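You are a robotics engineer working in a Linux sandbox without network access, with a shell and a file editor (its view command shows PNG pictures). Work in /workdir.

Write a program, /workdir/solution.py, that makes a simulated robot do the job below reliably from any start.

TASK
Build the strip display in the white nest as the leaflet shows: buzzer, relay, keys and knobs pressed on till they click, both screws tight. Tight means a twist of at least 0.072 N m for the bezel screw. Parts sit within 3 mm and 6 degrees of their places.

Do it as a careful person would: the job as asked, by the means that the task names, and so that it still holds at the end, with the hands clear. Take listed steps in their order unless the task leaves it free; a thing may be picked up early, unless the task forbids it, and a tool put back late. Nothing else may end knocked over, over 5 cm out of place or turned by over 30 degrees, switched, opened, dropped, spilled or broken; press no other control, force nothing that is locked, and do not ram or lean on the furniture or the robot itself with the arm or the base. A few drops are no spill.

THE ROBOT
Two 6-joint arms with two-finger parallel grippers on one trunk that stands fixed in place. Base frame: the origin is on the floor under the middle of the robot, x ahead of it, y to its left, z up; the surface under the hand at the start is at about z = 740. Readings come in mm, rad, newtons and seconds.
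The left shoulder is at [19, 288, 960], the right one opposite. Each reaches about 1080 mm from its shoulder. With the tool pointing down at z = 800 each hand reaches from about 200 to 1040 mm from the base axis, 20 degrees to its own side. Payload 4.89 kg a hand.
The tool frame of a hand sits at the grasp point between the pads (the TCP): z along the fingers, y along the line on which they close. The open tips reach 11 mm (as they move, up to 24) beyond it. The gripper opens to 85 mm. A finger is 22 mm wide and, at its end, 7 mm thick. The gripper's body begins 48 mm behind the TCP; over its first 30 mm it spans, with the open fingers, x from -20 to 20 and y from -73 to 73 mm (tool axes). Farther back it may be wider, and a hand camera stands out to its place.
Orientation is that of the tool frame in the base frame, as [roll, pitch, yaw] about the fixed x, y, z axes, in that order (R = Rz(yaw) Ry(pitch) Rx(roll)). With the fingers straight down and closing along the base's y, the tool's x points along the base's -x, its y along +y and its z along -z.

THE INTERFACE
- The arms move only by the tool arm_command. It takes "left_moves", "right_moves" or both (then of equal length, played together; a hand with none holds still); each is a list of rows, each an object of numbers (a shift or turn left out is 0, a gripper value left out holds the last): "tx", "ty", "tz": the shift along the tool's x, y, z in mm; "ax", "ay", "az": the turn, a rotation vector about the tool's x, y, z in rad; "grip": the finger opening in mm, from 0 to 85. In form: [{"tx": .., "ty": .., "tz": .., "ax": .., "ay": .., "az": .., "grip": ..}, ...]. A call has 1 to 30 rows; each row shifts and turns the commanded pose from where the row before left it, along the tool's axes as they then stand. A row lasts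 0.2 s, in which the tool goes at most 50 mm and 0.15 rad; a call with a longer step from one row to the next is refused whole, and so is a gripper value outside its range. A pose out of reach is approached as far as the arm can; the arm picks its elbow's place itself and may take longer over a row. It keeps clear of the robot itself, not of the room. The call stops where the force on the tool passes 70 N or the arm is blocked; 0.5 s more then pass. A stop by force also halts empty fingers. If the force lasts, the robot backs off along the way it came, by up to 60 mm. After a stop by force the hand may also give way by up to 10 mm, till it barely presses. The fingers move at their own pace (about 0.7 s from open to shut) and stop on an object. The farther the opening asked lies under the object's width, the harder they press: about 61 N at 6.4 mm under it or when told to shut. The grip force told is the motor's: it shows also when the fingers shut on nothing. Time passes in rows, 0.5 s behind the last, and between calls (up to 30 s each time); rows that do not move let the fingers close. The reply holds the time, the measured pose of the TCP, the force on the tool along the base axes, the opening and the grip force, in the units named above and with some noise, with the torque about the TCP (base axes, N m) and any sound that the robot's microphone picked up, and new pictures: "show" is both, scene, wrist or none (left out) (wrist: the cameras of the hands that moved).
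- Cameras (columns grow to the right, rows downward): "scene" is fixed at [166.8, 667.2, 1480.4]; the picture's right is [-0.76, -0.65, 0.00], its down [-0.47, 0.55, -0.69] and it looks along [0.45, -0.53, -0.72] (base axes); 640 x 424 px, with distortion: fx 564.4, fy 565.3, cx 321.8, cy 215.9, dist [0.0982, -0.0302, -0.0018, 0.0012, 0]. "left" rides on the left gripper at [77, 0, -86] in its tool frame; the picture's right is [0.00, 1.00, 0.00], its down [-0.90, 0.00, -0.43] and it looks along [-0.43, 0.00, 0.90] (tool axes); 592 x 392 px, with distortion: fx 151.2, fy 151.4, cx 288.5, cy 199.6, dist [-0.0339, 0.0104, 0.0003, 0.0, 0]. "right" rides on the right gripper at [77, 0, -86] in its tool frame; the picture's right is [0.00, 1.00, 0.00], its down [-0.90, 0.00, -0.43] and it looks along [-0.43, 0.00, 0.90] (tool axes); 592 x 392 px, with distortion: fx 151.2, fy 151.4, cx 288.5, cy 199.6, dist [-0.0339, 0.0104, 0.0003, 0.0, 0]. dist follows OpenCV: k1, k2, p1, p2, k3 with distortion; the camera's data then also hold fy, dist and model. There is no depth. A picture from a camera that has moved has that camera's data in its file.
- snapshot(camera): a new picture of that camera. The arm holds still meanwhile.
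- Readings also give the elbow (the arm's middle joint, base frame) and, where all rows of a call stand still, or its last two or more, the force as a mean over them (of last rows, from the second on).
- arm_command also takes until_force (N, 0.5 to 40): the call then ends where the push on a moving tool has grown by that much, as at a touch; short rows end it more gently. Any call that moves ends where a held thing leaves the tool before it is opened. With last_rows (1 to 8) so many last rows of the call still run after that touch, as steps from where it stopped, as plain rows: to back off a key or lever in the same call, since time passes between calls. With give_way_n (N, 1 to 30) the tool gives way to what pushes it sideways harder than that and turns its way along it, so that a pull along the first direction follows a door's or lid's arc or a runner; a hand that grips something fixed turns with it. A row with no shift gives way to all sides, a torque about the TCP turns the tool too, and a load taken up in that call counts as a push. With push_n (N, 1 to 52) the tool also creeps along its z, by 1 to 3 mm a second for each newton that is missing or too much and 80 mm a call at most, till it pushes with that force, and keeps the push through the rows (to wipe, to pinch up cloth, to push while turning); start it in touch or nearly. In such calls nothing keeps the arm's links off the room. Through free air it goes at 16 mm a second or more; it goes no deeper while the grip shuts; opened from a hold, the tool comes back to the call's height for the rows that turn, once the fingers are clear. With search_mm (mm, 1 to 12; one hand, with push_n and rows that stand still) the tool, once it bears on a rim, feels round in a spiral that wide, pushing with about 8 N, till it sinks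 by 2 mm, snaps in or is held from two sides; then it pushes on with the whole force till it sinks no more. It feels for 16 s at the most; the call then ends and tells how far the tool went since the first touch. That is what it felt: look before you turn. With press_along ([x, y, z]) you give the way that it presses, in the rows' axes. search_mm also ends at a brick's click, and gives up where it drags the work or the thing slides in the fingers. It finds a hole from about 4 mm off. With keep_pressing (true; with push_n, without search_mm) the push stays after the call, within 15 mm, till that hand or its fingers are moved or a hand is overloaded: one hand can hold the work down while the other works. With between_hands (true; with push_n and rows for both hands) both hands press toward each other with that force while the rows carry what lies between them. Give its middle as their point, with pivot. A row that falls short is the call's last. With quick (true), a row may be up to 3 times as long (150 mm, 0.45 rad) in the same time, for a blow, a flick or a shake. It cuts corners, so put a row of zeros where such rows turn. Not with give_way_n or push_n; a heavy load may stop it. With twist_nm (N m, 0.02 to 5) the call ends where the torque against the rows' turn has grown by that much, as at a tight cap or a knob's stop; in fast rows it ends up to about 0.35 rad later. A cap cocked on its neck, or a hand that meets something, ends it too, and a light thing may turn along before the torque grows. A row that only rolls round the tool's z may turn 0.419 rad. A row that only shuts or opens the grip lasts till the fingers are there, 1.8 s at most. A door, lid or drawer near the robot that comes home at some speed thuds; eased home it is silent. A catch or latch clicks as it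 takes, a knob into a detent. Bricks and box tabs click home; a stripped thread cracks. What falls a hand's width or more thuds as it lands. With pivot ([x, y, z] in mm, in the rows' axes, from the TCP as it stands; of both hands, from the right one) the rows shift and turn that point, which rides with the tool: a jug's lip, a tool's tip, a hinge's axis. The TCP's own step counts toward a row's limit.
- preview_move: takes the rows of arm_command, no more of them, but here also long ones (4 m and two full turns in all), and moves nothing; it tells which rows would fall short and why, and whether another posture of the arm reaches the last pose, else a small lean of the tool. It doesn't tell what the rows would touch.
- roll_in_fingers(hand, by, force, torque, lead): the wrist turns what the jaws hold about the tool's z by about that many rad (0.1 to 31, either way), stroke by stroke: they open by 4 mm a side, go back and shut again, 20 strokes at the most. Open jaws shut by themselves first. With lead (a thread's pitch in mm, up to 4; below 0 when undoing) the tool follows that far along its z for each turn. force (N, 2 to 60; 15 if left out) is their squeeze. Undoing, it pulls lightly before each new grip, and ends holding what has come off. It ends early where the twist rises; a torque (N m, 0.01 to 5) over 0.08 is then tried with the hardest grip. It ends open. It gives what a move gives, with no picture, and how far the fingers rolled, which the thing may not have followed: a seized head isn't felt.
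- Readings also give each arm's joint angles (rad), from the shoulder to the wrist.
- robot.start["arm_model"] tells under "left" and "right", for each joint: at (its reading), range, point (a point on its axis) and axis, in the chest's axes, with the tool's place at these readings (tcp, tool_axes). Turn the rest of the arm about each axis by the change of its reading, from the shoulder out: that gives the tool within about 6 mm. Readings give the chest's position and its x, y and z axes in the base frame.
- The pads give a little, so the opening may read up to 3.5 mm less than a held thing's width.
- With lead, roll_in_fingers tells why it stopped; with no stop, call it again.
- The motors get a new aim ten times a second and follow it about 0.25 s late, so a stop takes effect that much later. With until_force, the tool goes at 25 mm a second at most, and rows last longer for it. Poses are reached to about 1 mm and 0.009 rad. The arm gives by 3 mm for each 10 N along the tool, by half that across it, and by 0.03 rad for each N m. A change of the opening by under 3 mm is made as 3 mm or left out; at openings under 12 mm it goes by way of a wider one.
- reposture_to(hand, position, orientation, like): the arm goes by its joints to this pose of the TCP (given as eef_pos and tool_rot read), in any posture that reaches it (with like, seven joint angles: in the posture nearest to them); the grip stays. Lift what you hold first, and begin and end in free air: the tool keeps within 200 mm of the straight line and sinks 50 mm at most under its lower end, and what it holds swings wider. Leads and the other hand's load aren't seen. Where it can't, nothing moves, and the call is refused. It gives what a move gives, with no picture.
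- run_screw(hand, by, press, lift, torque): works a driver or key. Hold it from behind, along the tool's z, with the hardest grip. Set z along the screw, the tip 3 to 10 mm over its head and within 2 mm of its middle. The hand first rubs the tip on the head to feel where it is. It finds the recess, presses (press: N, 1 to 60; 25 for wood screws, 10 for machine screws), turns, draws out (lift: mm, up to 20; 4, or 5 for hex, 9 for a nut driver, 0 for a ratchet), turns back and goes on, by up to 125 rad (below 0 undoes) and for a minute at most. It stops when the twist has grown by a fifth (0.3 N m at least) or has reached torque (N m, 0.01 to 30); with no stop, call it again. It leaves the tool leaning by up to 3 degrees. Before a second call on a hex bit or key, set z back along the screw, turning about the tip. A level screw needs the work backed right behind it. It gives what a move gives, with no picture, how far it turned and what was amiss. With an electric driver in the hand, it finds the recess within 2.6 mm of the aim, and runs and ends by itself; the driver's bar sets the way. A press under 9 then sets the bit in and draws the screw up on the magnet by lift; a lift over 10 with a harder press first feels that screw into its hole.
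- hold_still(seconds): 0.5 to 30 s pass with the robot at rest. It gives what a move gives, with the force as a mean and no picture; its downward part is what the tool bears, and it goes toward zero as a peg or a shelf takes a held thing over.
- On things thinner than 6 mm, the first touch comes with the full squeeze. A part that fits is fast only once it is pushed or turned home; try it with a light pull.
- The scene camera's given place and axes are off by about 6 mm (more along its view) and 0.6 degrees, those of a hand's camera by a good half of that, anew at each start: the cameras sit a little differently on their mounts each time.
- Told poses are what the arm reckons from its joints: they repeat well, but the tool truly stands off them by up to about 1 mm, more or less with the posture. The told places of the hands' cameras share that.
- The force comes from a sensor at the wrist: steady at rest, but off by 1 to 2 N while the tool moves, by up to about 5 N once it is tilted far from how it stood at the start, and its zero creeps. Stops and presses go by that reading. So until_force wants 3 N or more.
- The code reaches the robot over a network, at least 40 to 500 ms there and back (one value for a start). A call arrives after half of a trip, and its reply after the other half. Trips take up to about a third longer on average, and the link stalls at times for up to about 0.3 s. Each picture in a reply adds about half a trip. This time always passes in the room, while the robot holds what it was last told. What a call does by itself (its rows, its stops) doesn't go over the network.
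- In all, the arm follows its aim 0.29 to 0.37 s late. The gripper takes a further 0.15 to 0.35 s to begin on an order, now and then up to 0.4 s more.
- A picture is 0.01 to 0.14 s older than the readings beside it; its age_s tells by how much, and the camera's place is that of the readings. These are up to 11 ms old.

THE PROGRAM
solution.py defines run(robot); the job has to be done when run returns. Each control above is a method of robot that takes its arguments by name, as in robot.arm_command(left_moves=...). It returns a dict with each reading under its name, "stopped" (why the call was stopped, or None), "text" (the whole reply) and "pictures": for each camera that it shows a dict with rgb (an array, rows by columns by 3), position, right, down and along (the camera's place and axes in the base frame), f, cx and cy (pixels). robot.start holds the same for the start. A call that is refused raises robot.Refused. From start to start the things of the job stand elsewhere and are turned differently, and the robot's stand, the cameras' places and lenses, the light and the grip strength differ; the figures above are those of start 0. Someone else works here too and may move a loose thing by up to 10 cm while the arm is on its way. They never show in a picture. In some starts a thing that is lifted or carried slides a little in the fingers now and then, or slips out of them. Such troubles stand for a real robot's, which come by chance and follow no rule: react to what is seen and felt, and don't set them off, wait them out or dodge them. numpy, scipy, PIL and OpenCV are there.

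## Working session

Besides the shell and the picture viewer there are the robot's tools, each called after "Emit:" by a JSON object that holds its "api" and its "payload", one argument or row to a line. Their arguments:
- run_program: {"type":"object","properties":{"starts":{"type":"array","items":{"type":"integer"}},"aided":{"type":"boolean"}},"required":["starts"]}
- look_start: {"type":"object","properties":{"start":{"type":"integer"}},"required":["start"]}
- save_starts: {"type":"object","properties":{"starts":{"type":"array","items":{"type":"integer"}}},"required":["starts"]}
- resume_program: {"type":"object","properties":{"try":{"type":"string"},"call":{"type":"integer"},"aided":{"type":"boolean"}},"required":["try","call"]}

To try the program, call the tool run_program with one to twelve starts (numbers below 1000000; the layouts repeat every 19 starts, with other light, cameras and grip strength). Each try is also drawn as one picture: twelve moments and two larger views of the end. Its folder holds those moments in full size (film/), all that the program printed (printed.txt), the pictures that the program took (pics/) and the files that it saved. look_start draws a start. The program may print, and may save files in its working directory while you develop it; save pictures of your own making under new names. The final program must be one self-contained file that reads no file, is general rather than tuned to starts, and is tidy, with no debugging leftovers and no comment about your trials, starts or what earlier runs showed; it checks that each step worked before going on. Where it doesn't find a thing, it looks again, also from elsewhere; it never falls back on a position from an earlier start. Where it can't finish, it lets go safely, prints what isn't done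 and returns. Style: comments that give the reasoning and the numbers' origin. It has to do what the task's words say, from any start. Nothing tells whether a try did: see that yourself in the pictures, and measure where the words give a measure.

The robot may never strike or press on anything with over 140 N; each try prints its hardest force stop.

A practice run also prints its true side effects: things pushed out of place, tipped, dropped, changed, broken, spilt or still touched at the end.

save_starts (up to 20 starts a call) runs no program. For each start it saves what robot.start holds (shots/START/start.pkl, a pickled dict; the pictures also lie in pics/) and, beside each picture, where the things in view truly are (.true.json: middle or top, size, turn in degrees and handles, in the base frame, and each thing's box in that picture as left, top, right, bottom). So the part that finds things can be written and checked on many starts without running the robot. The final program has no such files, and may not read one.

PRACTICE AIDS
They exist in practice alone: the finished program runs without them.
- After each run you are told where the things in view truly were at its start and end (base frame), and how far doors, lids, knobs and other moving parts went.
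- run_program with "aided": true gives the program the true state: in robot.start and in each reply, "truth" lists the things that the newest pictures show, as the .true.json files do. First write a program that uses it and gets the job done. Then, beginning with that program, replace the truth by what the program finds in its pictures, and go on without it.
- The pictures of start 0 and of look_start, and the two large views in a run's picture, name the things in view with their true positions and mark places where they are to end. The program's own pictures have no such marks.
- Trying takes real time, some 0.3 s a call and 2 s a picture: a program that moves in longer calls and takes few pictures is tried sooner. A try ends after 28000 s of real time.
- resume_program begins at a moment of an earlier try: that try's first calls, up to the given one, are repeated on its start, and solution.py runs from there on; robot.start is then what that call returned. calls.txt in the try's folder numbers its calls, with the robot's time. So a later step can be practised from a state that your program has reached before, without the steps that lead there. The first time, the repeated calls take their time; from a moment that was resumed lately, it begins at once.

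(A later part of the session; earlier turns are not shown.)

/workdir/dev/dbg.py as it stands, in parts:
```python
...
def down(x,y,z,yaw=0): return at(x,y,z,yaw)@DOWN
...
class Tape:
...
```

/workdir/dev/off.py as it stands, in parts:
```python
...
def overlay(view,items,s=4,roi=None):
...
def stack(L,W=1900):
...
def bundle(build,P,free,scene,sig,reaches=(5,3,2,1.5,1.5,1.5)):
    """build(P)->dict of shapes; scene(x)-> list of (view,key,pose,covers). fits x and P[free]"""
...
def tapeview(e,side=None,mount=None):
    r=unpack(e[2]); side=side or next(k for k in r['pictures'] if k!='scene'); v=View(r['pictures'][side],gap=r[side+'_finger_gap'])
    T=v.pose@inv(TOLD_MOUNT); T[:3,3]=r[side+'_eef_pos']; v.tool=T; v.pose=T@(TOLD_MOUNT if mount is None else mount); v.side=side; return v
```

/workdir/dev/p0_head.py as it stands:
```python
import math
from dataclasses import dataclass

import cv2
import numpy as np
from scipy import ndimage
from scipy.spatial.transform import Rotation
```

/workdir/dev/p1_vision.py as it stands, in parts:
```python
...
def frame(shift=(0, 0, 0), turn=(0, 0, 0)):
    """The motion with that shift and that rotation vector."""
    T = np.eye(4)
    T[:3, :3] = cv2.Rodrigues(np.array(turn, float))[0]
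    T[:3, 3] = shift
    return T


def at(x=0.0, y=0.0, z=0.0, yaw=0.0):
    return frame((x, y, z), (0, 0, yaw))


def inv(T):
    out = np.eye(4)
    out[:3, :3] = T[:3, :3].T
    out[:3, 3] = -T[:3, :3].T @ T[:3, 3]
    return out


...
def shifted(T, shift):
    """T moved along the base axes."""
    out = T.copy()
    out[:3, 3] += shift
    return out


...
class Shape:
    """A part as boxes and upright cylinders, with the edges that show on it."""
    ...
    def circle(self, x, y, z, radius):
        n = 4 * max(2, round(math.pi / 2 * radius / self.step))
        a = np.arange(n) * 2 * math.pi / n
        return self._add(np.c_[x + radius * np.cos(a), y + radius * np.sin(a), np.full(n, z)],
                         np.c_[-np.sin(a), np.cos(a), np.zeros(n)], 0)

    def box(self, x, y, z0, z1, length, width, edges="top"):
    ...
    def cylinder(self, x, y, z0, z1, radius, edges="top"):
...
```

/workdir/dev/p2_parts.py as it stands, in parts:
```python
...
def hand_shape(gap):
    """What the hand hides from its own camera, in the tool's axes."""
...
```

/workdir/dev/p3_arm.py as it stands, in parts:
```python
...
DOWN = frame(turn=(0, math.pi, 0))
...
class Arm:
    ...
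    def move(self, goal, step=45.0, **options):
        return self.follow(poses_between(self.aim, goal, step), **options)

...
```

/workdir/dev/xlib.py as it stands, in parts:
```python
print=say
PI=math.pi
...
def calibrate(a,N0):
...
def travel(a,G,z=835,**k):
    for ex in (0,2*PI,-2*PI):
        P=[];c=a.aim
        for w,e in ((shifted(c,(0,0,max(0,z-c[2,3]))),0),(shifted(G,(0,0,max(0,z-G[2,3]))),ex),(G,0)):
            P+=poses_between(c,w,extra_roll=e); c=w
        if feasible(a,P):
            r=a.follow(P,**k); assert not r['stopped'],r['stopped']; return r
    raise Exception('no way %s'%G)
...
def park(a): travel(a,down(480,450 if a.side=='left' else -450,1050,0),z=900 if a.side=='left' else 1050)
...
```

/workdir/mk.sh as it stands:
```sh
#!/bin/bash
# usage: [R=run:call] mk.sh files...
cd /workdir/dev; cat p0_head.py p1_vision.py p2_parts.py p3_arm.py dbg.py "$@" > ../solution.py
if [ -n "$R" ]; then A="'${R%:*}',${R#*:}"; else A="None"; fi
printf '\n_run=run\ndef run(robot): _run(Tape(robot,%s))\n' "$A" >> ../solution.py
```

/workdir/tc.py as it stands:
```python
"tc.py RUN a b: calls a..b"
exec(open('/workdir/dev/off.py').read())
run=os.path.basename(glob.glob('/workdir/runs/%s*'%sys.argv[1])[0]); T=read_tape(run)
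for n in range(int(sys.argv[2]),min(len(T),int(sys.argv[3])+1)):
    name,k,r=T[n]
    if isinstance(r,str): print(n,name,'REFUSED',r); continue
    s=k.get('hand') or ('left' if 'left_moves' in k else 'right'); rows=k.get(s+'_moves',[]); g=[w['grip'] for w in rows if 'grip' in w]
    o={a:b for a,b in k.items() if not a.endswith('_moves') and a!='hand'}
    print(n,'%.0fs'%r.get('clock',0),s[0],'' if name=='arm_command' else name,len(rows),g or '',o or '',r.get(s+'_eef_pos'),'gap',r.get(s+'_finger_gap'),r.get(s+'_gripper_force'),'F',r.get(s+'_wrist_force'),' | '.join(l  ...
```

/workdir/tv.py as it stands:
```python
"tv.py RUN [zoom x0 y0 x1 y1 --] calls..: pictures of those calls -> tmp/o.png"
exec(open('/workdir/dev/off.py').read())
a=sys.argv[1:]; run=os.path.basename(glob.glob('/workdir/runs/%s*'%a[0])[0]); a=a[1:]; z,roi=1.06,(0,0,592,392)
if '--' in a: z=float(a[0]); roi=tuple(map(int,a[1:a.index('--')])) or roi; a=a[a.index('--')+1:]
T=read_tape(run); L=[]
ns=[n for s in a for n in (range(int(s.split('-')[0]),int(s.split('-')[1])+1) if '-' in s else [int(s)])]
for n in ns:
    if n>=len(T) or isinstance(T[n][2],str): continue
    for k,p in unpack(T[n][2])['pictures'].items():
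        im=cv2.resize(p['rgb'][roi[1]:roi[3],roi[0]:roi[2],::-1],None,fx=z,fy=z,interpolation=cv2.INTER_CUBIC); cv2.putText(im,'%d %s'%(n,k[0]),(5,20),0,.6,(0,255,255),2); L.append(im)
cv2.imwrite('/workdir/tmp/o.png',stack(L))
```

Emit:
{"api": "resume_program", "payload": {
  "try": "014_start0",
  "call": 66
}}

```text
start 0: the program ran to its end; ended at 641 s after 171 calls; force stops 0; side effects: none; picture: runs/015_start0/film.png
truly, at the start (base frame, mm): rear housing middle [690.0, 324.0, 755.0], turned -103.0 degrees; circuit board middle [594.0, 350.0, 757.0], turned 91.0 degrees; orange spacer middle [455.0, -40.0, 745.0], turned -80.0 degrees; orange spacer middle [429.0, -160.0, 745.0], turned 143.0 degrees; orange spacer middle [520.0, -121.0, 745.0], turned 100.0 degrees; orange spacer middle [447.0, 200.0, 745.0], turned 54.0 degrees; screen module middle [599.0, -215.0, 744.0], turned -151.0 degrees; front bezel middle [505.0, 305.0, 752.0], turned -90.0 degrees; round buzzer middle [718.0, 88.0, 745.0], turned -45.0 degrees; yellow relay middle [767.0, -131.0, 745.0], turned -20.0 degrees; red key cap middle [622.0, -288.0, 745.0], turned 157.0 degrees; blue key cap middle [422.0, 34.0, 745.0], turned 164.0 degrees; white key cap middle [550.0, -356.0, 745.0], turned -55.0 degrees; bezel screw middle [536.0, 59.0, 743.0], turned 120.0 degrees; bezel screw middle [403.0, -34.0, 743.0], turned -131.0 degrees; silver knob middle [472.0, 107.0, 747.0], turned -19.0 degrees
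truly, at the end (base frame, mm): rear housing middle [635.0, 6.0, 767.0], turned -90.0 degrees; circuit board middle [635.0, -1.0, 778.0], turned -90.0 degrees; screen module middle [636.0, 20.0, 778.0], turned 90.0 degrees; front bezel middle [635.0, 0.0, 773.0], turned -90.0 degrees; red key cap middle [647.0, -50.0, 777.0], turned -83.0 degrees; blue key cap middle [623.0, -51.0, 777.0], turned -76.0 degrees; white key cap middle [635.0, -68.0, 777.0], turned -172.0 degrees; bezel screw middle [536.0, 59.0, 743.0], turned 120.0 degrees; bezel screw middle [403.0, -34.0, 743.0], turned -131.0 degrees; silver knob middle [472.0, 107.0, 747.0], turned -19.0 degrees; silver knob middle [520.0, -26.0, 747.0], turned -132.0 degrees; leaflet middle [900.0, 153.0, 873.0], turned -98.0 degrees; way bar (green end pushed in: it drives in; red: o middle [718.0, -307.0, 848.0], slid to 5.0 (shut -5.0, open 5.0); electric cross screwdriver shaft middle [723.0, -307.0, 795.0], turned to 0.0 degrees (shut 0.0, open 360.0); electric cross screwdriver middle [723.0, -307.0, 899.0], turned -85.0 degrees; cross screwdriver middle [732.0, -390.0, 841.0], turned -85.0 degrees
truly, parts that move: way bar (green end pushed in: it drives in; red: o slides from -5 (shut) to 5 (open) mm: 5 at the start, 5 to 5 on the way, 5 at the end; electric cross screwdriver shaft turns from 0 (shut) to 360 (open) degrees: 0 at the start, 0 to 0 on the way, 0 at the end
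acer455 gap 11.5 42.5 [ 0.1 -0.3  0.7] [-0.03 -0.4  27.9 ]
#172   err [0.15 0.25] [-0.74 -0.22 -1.54]
#173   touch [-70.07 -14.68  22.3 ] [-0.5 -0.4  5.3]  None
#174   press 8 [-69.16 -15.69  22.3 ] [-0.1  1.6  0.6] the right tool went since the first touch: [-1.2, -1.5, -0.2] | stopped in row 5 (right hand): it sank and bears again, or is held from two sides; the commanded pose is now the measured one
#177   refine [ 0.22 -0.43  0.   -0.  ] 0.94 67
#180 spacer429 gap 12.1 43.4 [ 0.7 -0.1  0.7] [ 0.44 -0.37 29.  ]
#183   err [0.73 0.45] [ 0.56 -0.03 -0.73]
#184   touch [-70.25  16.    22.6 ] [-0.1 -0.1  1.2] stopped in row 25 (r None
#185   press 8 [-69.26  14.42  22.5 ] [1.2 1.  0.7] the right tool went since the first touch: [-1.8, -1.3, 0.0] | stopped in row 5 (right hand): it sank and bears again, or is held from two sides; the commanded pose is now the measured one
#188   refine [ 0.21  0.08  0.   -0.  ] 0.99 67
#191 spacer520 gap 11.5 42.7 [0.5 0.  0.3] [-0.46 -0.62 26.9 ]
#194   err [-0.41  0.51] [ 0.09  0.17 -0.72]
#195   touch [ 31.76 -14.39  40.4 ] [-0.2  0.   1.1] stopped in row 9 (ri None
#196   press 8 [ 33.65 -13.17  40.4 ] [0.4 2.2 0.4] the right tool went since the first touch: [1.4, -1.8, 0.1] | stopped in row 5 (right hand): it sank and bears again, or is held from two sides; the commanded pose is now the measured one
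#199   refine [ 0.06 -0.4  -0.01  0.  ] 0.97 67
#202 spacer447 gap 11.5 43.0 [0.5 0.  1. ] [-0.36  0.   27.5 ]
#205   err [-0.26 -0.69] [ 0.77 -0.09 -0.38]
#206   touch [32.85 15.36 39.8 ] [0.5 0.1 1.5] stopped in row 9 (ri None
#207   press 8 [33.59 13.86 39.6 ] [2.  1.6 0.9] the right tool went since the first touch: [-1.7, -0.4, -0.1] | stopped in row 5 (right hand): it sank and bears again, or is held from two sides; the commanded pose is now the measured one
#211   refine [-0.28  0.03  1.08 -6.13] 1.0 316
#214 screen gap 43.1 47.4 [0.4 0.1 0.7] [ 0.13 -0.33 23.6 ]
#216   inhand [-0.25 -0.04  0.69 -2.31  6.96  1.36] 0.89 177
#217   err [0.12 0.  ] [-0.12  5.72 -1.09]
#218   touch [-19.13   0.53  34.29] [-0.3  0.1  1.6] stopped in row 15 (r None
#219   press 6 [-19.18   0.53  34.09] [-0.7 -0.8  5.3] 
#225   refine [-0.48  0.06  0.42  0.01] 0.93 354
#228 bezel gap 58.0 47.5 [ 0.  -0.1  0.4] [-0.1  -0.56 28.5 ]
#230   inhand [ 0.39  0.07 -0.37 -4.44  5.78 -4.46] 0.86 248
#231   err [-0.19 -0.42] [-0.06 -0.6   1.69]
#233   touch [ 0.32  0.28 22.93] [ 0.2 -0.3 -0.7]  None
#234   press 10 [ 0.42  0.34 20.23] [-1.7  1.3 10.1]
```

```bash
cd /workdir
grep -E 'touch|press|stood' runs/015_start0/printed.txt | cut -c1-230 | head -16; python3 tc.py 015 160 237 0 | grep wrist | cut -c1-60 | tr '\n' ';'; python3 tv.py 015 2.2 150 60 430 290 -- 70 164 167 182 194 210 216 222 230 237
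```

```text
#67   press 35 [-26.67  -0.18  23.1 ] [ 0.9 -0.3  1.1] the left tool went since the first touch: [-1.3, -1.1, -4.8] | heard: snap | stopped in row 5 (left hand): it sank and bears again, or is held from two sides; the commanded po
#89   stood [ 520.15 -199.83    3.81] [ 0.7 -0.8  0.2]
#99   touch [49.97 12.9  27.  ] [ 0.6 -0.3  1.9] stopped in row 15 (r None
#100   press 35 [50.04 12.96 20.7 ] [1.1 0.  2.1] the right tool went since the first touch: [0.0, 0.0, -5.9] | heard: snap | stopped in row 5 (right hand): it sank and bears again, or is held from two sides; the commanded pose is
#120   stood [ 519.94 -200.42   -0.21] [0.6 2.1 4.3]
#130   touch [ 49.84 -11.03  26.3 ] [ 0.2 -0.5  4.9]  None
#131   press 35 [ 49.31 -10.59  25.11] [ 0.5 -0.1  1.9] the right tool went since the first touch: [0.9, 0.5, -1.3] | heard: snap | stopped in row 5 (right hand): it sank and bears again, or is held from two sides; the commanded p
#151   stood [ 519.06 -200.39   -0.38] [-0.1 -0.5  3.5]
#161   touch [67.18  0.84 31.49] [0.5 0.1 1.3] stopped in row 11 (r None
#162   press 35 [66.12  1.21 25.81] [0.  0.1 2.7] the right tool went since the first touch: [0.7, 0.7, -5.9] | heard: snap | stopped in row 5 (right hand): it sank and bears again, or is held from two sides; the commanded pose is
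#173   touch [-70.07 -14.68  22.3 ] [-0.5 -0.4  5.3]  None
#174   press 8 [-69.16 -15.69  22.3 ] [-0.1  1.6  0.6] the right tool went since the first touch: [-1.2, -1.5, -0.2] | stopped in row 5 (right hand): it sank and bears again, or is held from two sides; the commanded pose is now th
#184   touch [-70.25  16.    22.6 ] [-0.1 -0.1  1.2] stopped in row 25 (r None
#185   press 8 [-69.26  14.42  22.5 ] [1.2 1.  0.7] the right tool went since the first touch: [-1.8, -1.3, 0.0] | stopped in row 5 (right hand): it sank and bears again, or is held from two sides; the commanded pose is now the me
#195   touch [ 31.76 -14.39  40.4 ] [-0.2  0.   1.1] stopped in row 9 (ri None
#196   press 8 [ 33.65 -13.17  40.4 ] [0.4 2.2 0.4] the right tool went since the first touch: [1.4, -1.8, 0.1] | stopped in row 5 (right hand): it sank and bears again, or is held from two sides; the commanded pose is now the mea
165 441s r  15 [85.0] {'show': 'wrist'} [695.3, -50.0, 824.4;166 444s r  8 [24.0] {'show': 'wrist'} [515.0, -40.3, 795.8];169 450s r  2 [5.6] {'show': 'wrist'} [455.3, -39.8, 768.0] ;171 454s r  8  {'show': 'wrist'} [620.4, 70.1, 820.5] gap 11;177 473s r  9 [24.0] {'show': 'wrist'} [488.6, -160.5, 796.9;180 479s r  2 [5.6] {'show': 'wrist'} [429.6, -160.0, 769.1];182 484s r  11  {'show': 'wrist'} [651.0, 70.5, 821.7] gap 1;188 504s r  8 [24.0] {'show': 'wrist'} [579.0, -121.2, 795.1;191 510s r  2 [5.6] {'show': 'wrist'} [519.8, -120.3, 767.0];193 514s r  6  {'show': 'wrist'} [619.1, -31.3, 818.9] gap 1;199 535s r  9 [24.0] {'show': 'wrist'} [506.5, 200.0, 795.2];202 542s r  2 [5.6] {'show': 'wrist'} [446.7, 199.6, 767.6] ;204 546s r  10  {'show': 'wrist'} [649.4, -33.0, 820.3] gap ;210 566s r  5 [85.0] {'show': 'wrist'} [694.2, -0.5, 825.4] ;211 568s r  8 [55.0] {'show': 'wrist'}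 [651.4, -186.5, 796.0;214 575s r  2 [36.6] {'show': 'wrist'} [598.7, -214.8, 763.7;216 581s r  18  {'show': 'wrist'} [635.4, 18.6, 817.5] gap 4;222 596s r  15 [85.0] {'show': 'wrist'} [694.7, -0.2, 823.6];225 608s l  15 [70.0] {'show': 'wrist'} [504.6, 244.8, 794.4;228 615s l  2 [51.6] {'show': 'wrist'} [505.6, 305.5, 767.6];230 620s l  12  {'show': 'wrist'} [635.0, 0.7, 834.8] gap 58;237 641s l  15 [85.0] {'show': 'wrist'} [694.5, 0.5, 845.6] ;
```

View /workdir/tmp/o.png

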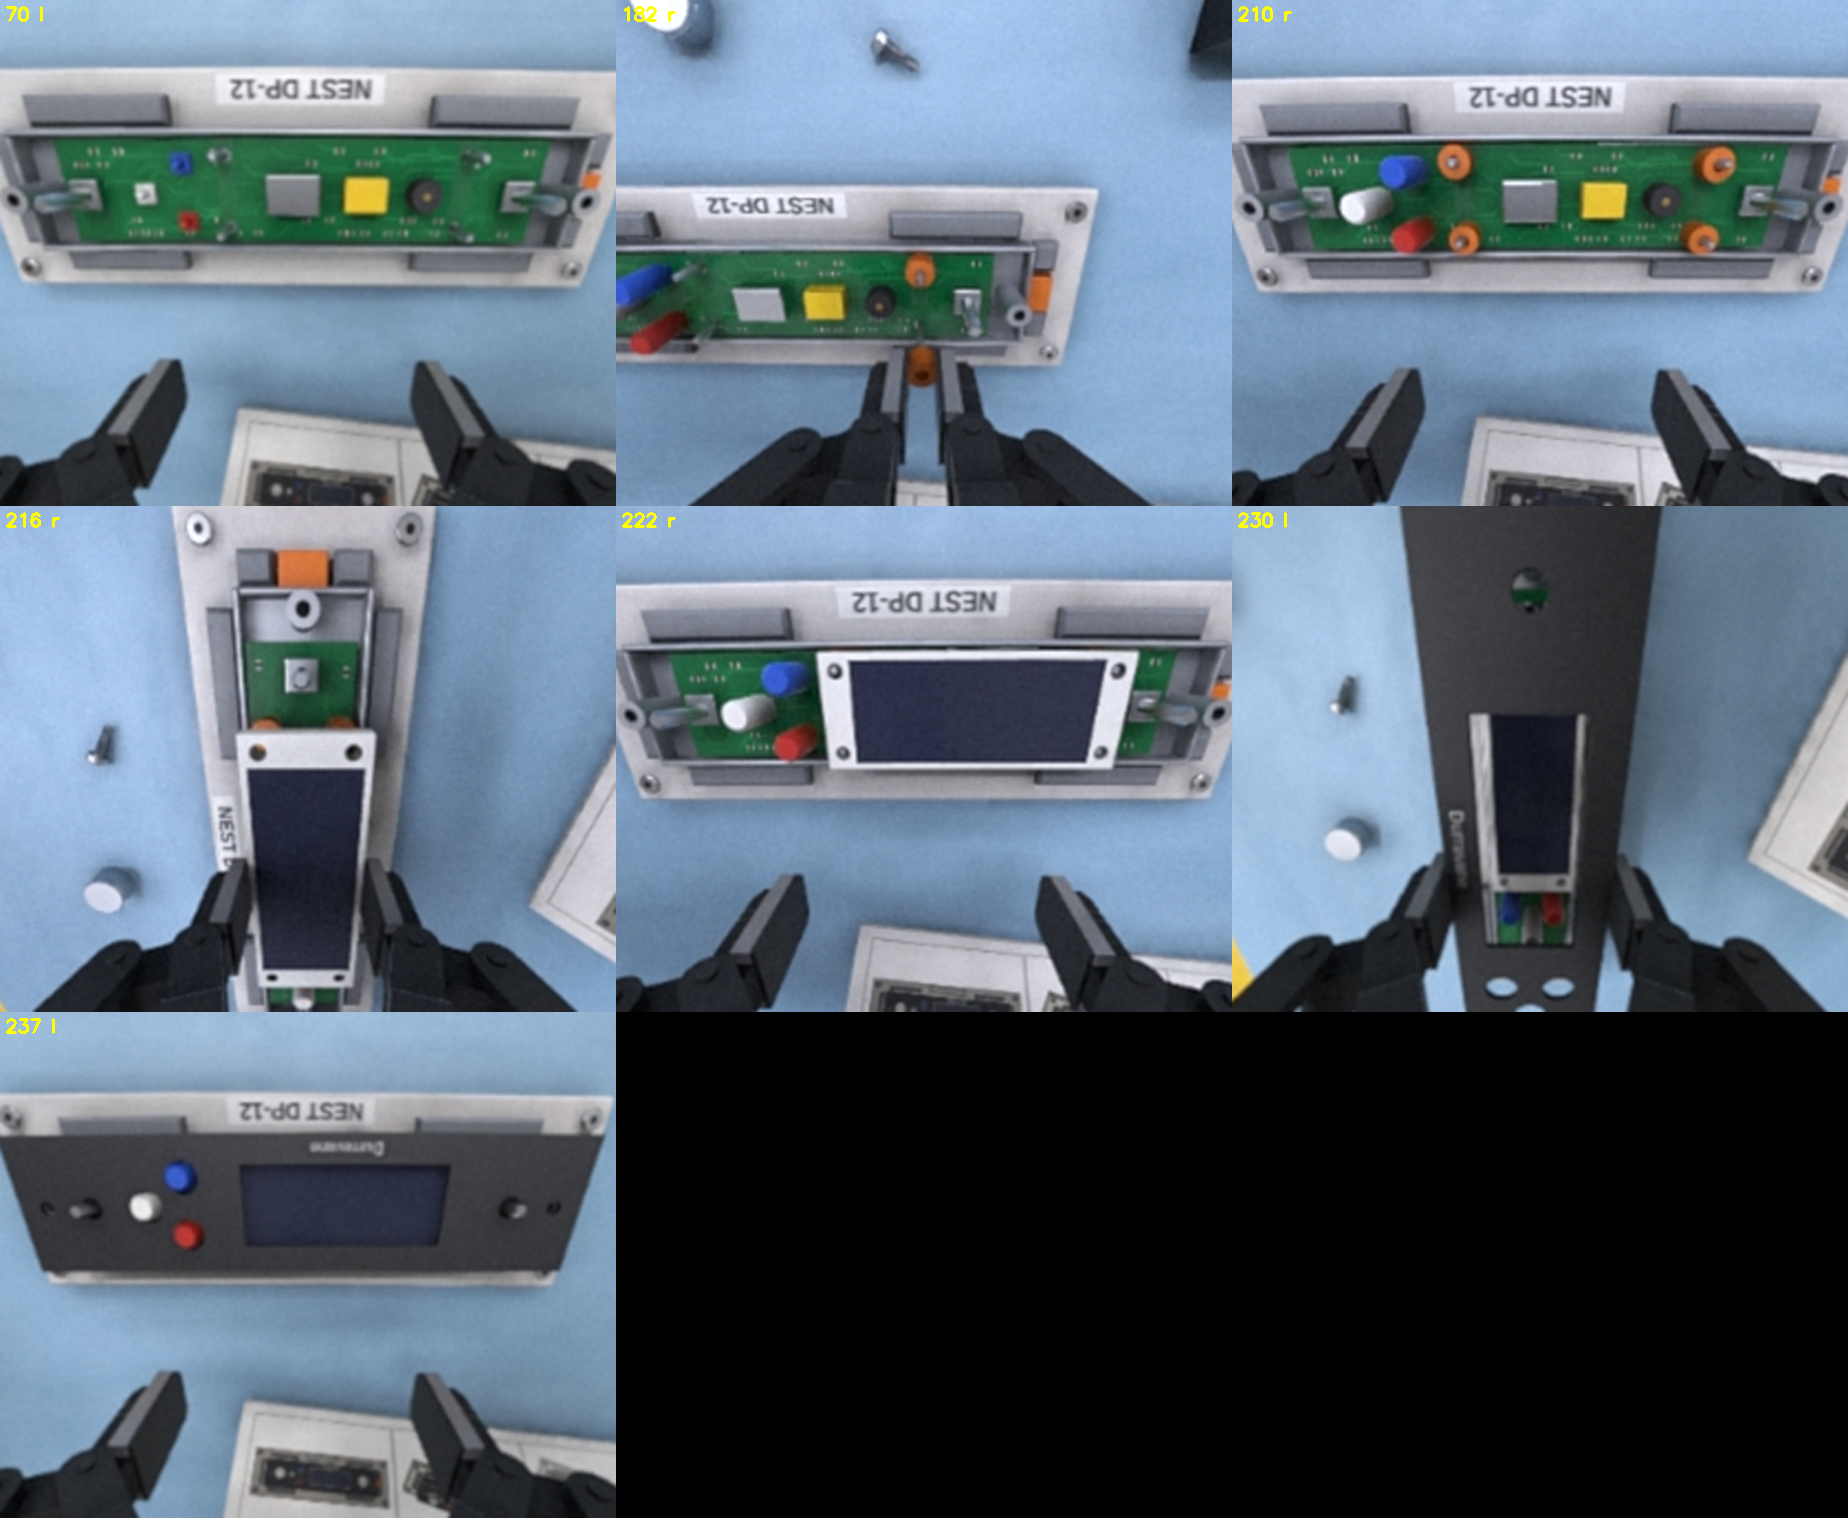

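```bash
cd /workdir
cat dev/x4.py > dev/x5.py; cat >> dev/x5.py <<'E'
    for i,(z,back,t) in enumerate(((30,77,0),(56,60,0),(30,40,0),(24,97,-.45))):
        travel(a,at(536,59,a.z+z,1.57)@frame(turn=(0,t,0))@DOWN@at(-back if not t else 0) if not t else shifted(at(536,59,a.z+z+8,1.57)@frame(turn=(0,.5,0))@DOWN,(0,100,0)),look=True,grip=85,z=800)
    travel(a,at(403,-34,a.z+30,0)@DOWN@at(-77),look=True,z=820)
    for x in (-112,112): travel(a,N@at(x,0,45+30,PI/2)@DOWN@at(-77),look=True)
    park(a); a=R; travel(a,down(520,-300,950),z=1050)
    travel(a,down(560,-265,830),look=True); travel(a,down(560,-340,1030),look=True,z=1030); travel(a,down(790,-340,1030),look=True,z=1030)
    travel(a,down(600,-340,1030),z=1030); travel(a,at(600,-340,920)@frame(turn=(0,-.8,0))@DOWN,look=True,z=1030); travel(a,at(590,-340,830)@frame(turn=(0,-1.0,0))@DOWN,look=True,z=830)
E
R=015_start0:237 ./mk.sh xlib.py x5.py
```

```text
(no output)
```

Emit:
{"api": "resume_program", "payload": {
  "try": "015_start0",
  "call": 237
}}

```text
start 0: the program ran to its end; ended at 694 s after 15 calls; force stops 0; side effects: none; picture: runs/016_start0/film.png
truly, at the start (base frame, mm): rear housing middle [690.0, 324.0, 755.0], turned -103.0 degrees; circuit board middle [594.0, 350.0, 757.0], turned 91.0 degrees; orange spacer middle [455.0, -40.0, 745.0], turned -80.0 degrees; orange spacer middle [429.0, -160.0, 745.0], turned 143.0 degrees; orange spacer middle [520.0, -121.0, 745.0], turned 100.0 degrees; orange spacer middle [447.0, 200.0, 745.0], turned 54.0 degrees; screen module middle [599.0, -215.0, 744.0], turned -151.0 degrees; front bezel middle [505.0, 305.0, 752.0], turned -90.0 degrees; round buzzer middle [718.0, 88.0, 745.0], turned -45.0 degrees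; yellow relay middle [767.0, -131.0, 745.0], turned -20.0 degrees; red key cap middle [622.0, -288.0, 745.0], turned 157.0 degrees; blue key cap middle [422.0, 34.0, 745.0], turned 164.0 degrees; white key cap middle [550.0, -356.0, 745.0], turned -55.0 degrees; bezel screw middle [536.0, 59.0, 743.0], turned 120.0 degrees; bezel screw middle [403.0, -34.0, 743.0], turned -131.0 degrees; silver knob middle [472.0, 107.0, 747.0], turned -19.0 degrees
truly, at the end (base frame, mm): rear housing middle [634.0, 6.0, 767.0], turned -90.0 degrees; circuit board middle [634.0, -1.0, 778.0], turned -90.0 degrees; orange spacer middle [619.0, 70.0, 768.0], turned -76.0 degrees; orange spacer middle [758.0, 67.0, 746.0], turned -84.0 degrees; orange spacer middle [619.0, -32.0, 768.0], turned 120.0 degrees; orange spacer middle [428.0, 200.0, 745.0], turned 62.0 degrees; screen module middle [658.0, 15.0, 777.0], turned 92.0 degrees; front bezel middle [472.0, 298.0, 752.0], turned -95.0 degrees; round buzzer middle [634.0, 51.0, 768.0], turned -46.0 degrees; yellow relay middle [634.0, 26.0, 768.0], turned -90.0 degrees; red key cap middle [646.0, -51.0, 777.0], turned -84.0 degrees; blue key cap middle [622.0, -51.0, 777.0], turned -98.0 degrees; white key cap middle [634.0, -68.0, 777.0], turned -172.0 degrees; way bar (green end pushed in: it drives in; red: o middle [718.0, -307.0, 848.0], slid to 5.0 (shut -5.0, open 5.0); electric cross screwdriver shaft middle [723.0, -307.0, 795.0], turned to 0.0 degrees (shut 0.0, open 360.0); screw block middle [500.0, -265.0, 746.0], turned -90.0 degrees
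truly, parts that move: way bar (green end pushed in: it drives in; red: o slides from -5 (shut) to 5 (open) mm: 5 at the start, 5 to 5 on the way, 5 at the end; electric cross screwdriver shaft turns from 0 (shut) to 360 (open) degrees: 0 at the start, 0 to 0 on the way, 0 at the end
```

```bash
cd /workdir; stat -c '%y %n' runs/01[56]*/solution.py runs/01[56]*/film.png; python3 tv.py 016 4 220 80 370 200 -- 238-242; cp tmp/o.png tmp/a.png; python3 tv.py 016 247-252; python3 -c "
import cv2,numpy as np
a=cv2.imread('tmp/a.png');b=cv2.imread('tmp/o.png');w=max(a.shape[1],b.shape[1])
cv2.imwrite('tmp/o.png',np.vstack([cv2.copyMakeBorder(x,0,0,0,w-x.shape[1],0) for x in (a,b)]))"
```

```text
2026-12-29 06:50:44.812715064 +0000 runs/015_start0/solution.py
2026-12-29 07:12:47.298441108 +0000 runs/016_start0/solution.py
1970-01-01 00:00:00.000000000 +0000 runs/015_start0/film.png
1970-01-01 00:00:00.000000000 +0000 runs/016_start0/film.png
```

View /workdir/tmp/o.png

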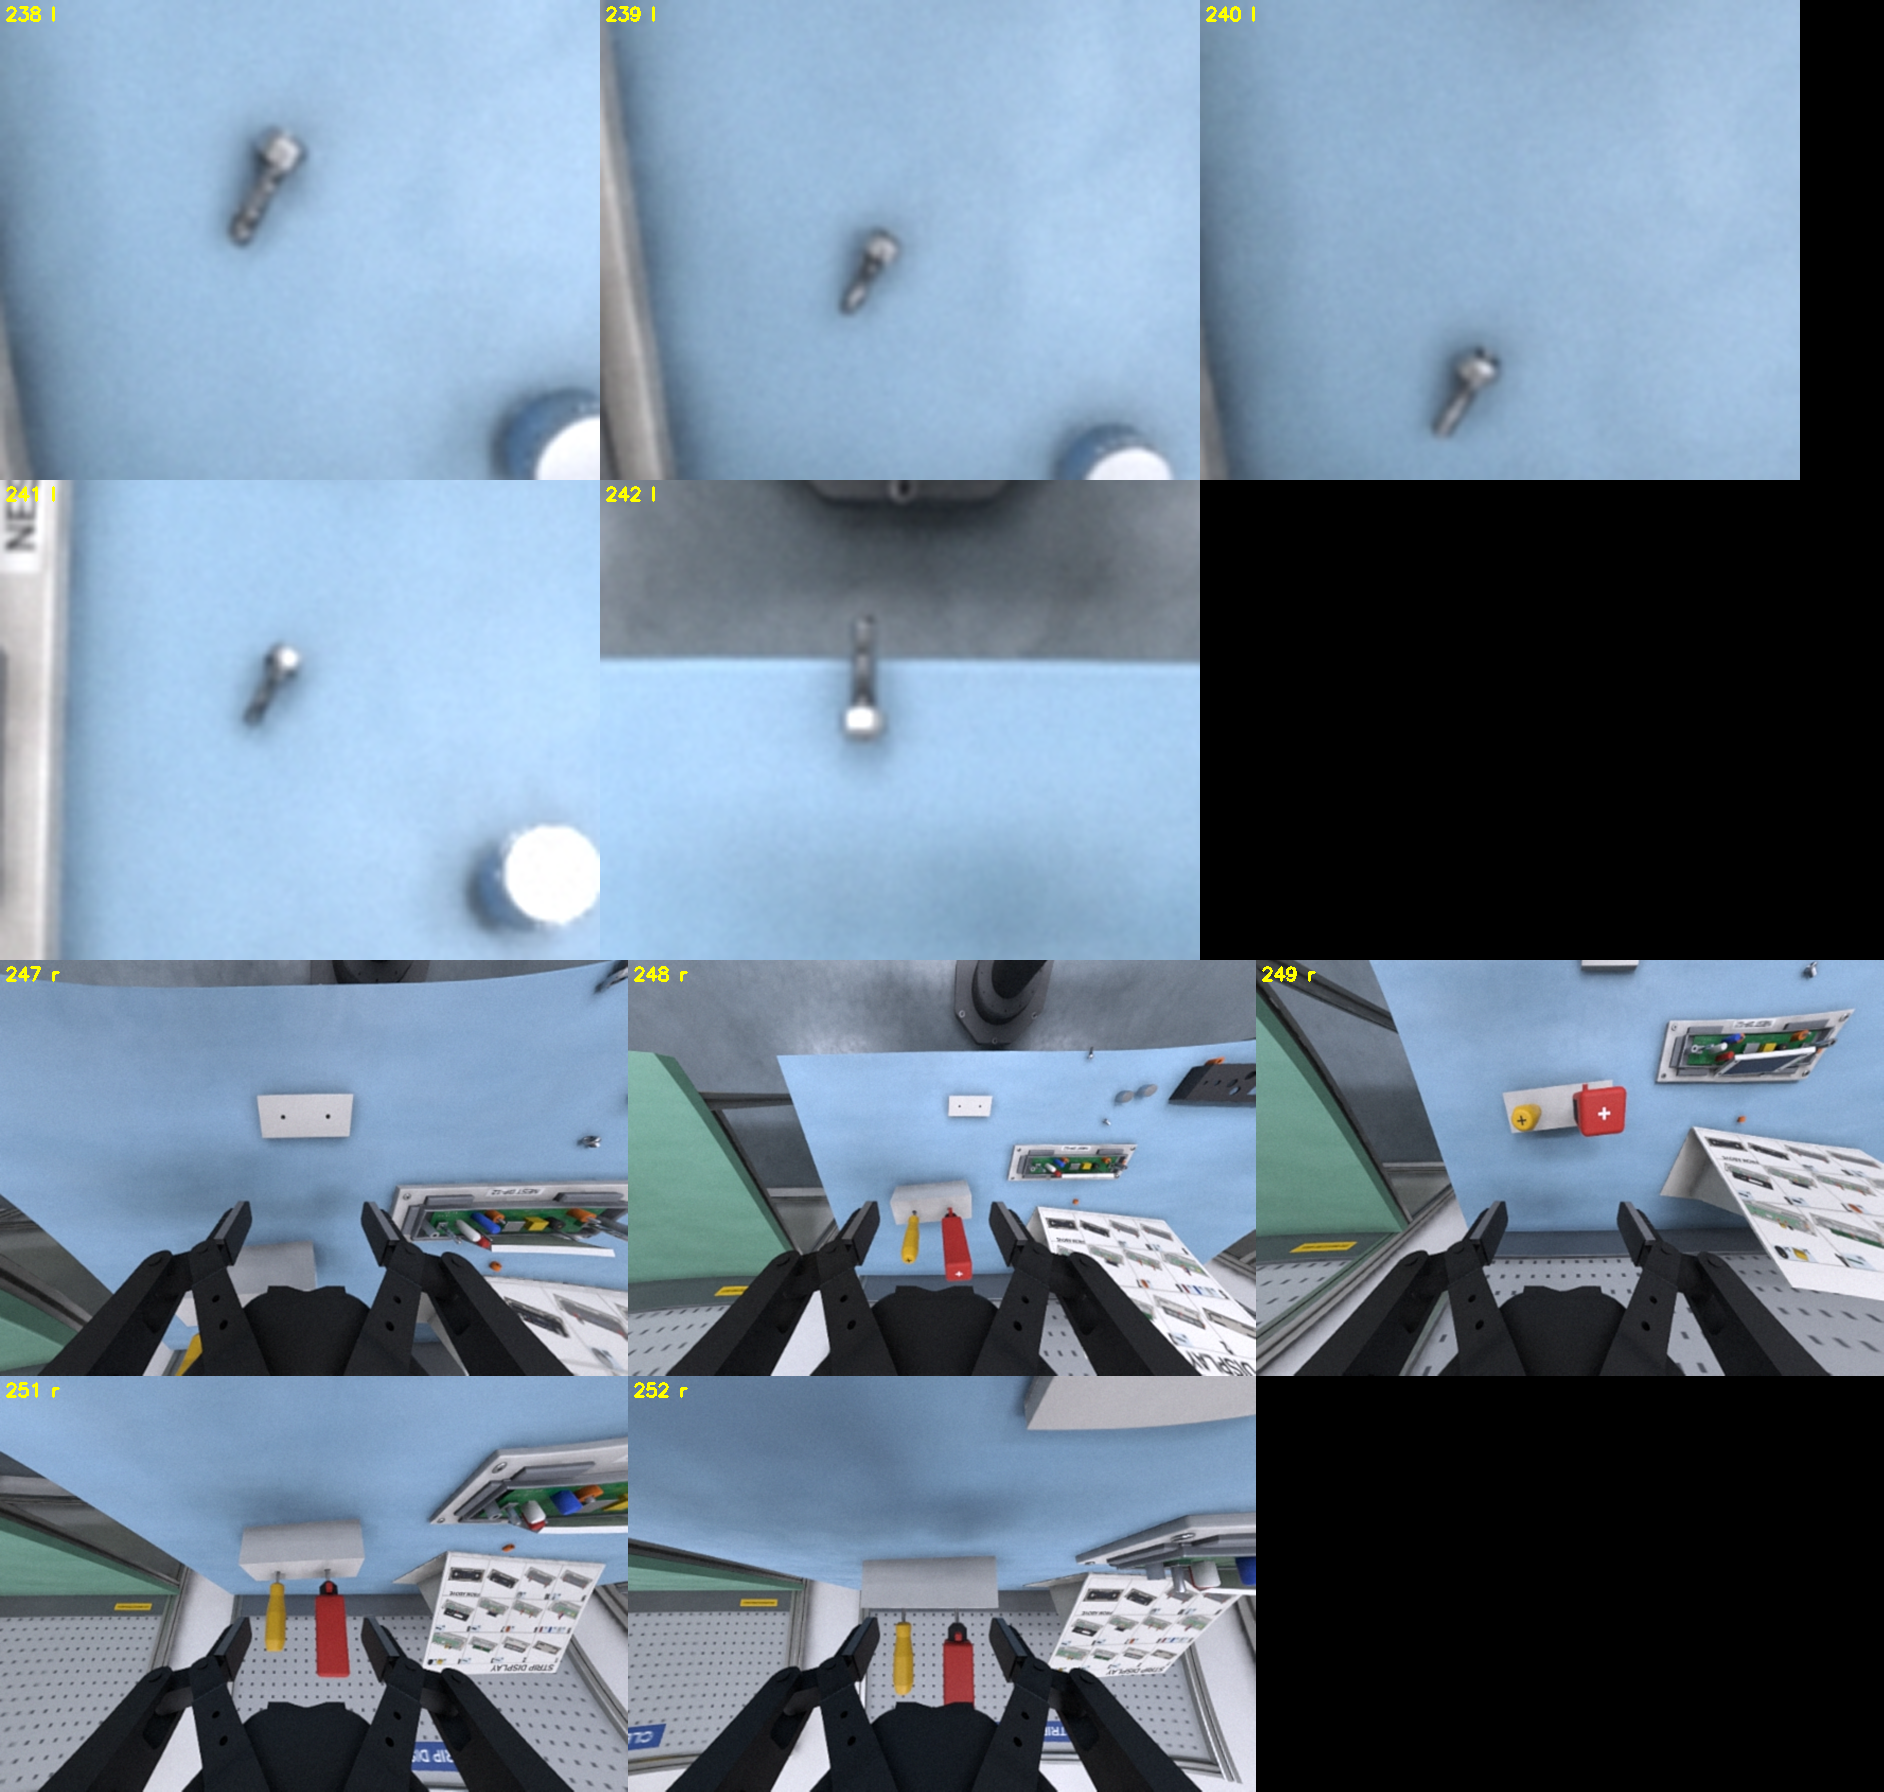

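```bash
cd /workdir; cat > tmp/drv.py <<'E'
exec(open('/workdir/dev/off.py').read()); exec(open('/workdir/dev/xlib.py').read()); print=builtins.print; keep=lambda *a:0
tp=Tape(None,'016_start0',999,write=False); L,R=Arm(tp,'left'),Arm(tp,'right')
L.move(down(480,450,1050)); R.move(down(600,-100,1000)); calibrate(R,at(635,0,740,-PI/2))
V=[tapeview(tp.old[n],mount=R.mount) for n in (248,249,251,252,247)]
P=dict(w=34,d=34,top=232,bot=100,bl=170,bw=60,bh=70,hl=80,hw=40,hh=12,hx=20,hr=2.2,r=11,mt=190)
def build(P):
    return dict(e=Shape(3).box(0,0,P['bot'],P['top'],P['w'],P['d'],'top side foot'),b=Shape(4).box(0,0,0,P['bh'],P['bl'],P['bw'],'top side foot'),
      h=Shape(2).box(0,0,0,P['hh'],P['hl'],P['hw'],'top side foot').circle(P['hx'],0,P['hh'],P['hr']).circle(-P['hx'],0,P['hh'],P['hr']),m=Shape(3).cylinder(0,0,P['mt']-60,P['mt'],P['r'],'top side'))
S0=build(P); z=R.z
def poses(x): return dict(e=at(723+x[0],-307+x[1],z,math.radians(-85)+x[2]),b=at(727+x[3],-348+x[4],z,math.radians(-85)+x[5]),h=at(500+x[6],-265+x[7],z,-PI/2+x[8]),m=at(731+x[9],-390+x[10],z))
def scene(x):
    Q=poses(x); return [(v,k,inv(v.pose)@Q[k],[(hand_shape(v.gap),inv(R.mount))]+[(S0[j],inv(v.pose)@Q[j]) for j in Q if j!=k]) for v in V for k in Q]
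x,P,sd=bundle(build,P,['w','d','top','bot','bl','bw','bh','hl','hw','hh','hx','r','mt'],scene,[5,5,.1]*3+[5,5],(8,6,5,4,3,2,1.5))
print(x,z); S=build(P)
cv2.imwrite('tmp/o.png',stack([overlay(v,[(S[k],p,c) for w,k,p,c in scene(x) if w is v and (k!='h' or v is V[4])],3,roi=r) for v,r in zip(V,([230,190,370,310],[220,80,370,180],[210,120,360,300],[210,150,360,330],[230,110,350,180]))]))
E
python3 tmp/drv.py
```

```text
mount [ 78.     0.36 -87.32] [634.77   0.04 740.1 ] 0.9957555178268251
n 1526 share 0.919 mad 0.213
w=39.38(0.16) d=40.36(0.21) top=224.86(0.56) bot=93.05(0.19) bl=190.09(0.15) bw=70.25(0.16) bh=70.03(0.06) hl=89.08(0.10) hw=39.20(0.08) hh=13.06(0.10) hx=21.82(0.17) r=15.08(0.09) mt=180.33(0.14)
[-1.27  0.09  0.02 -0.08 -1.59  0.   -1.03 -0.02 -0.01  0.67  0.41] 740.1
```

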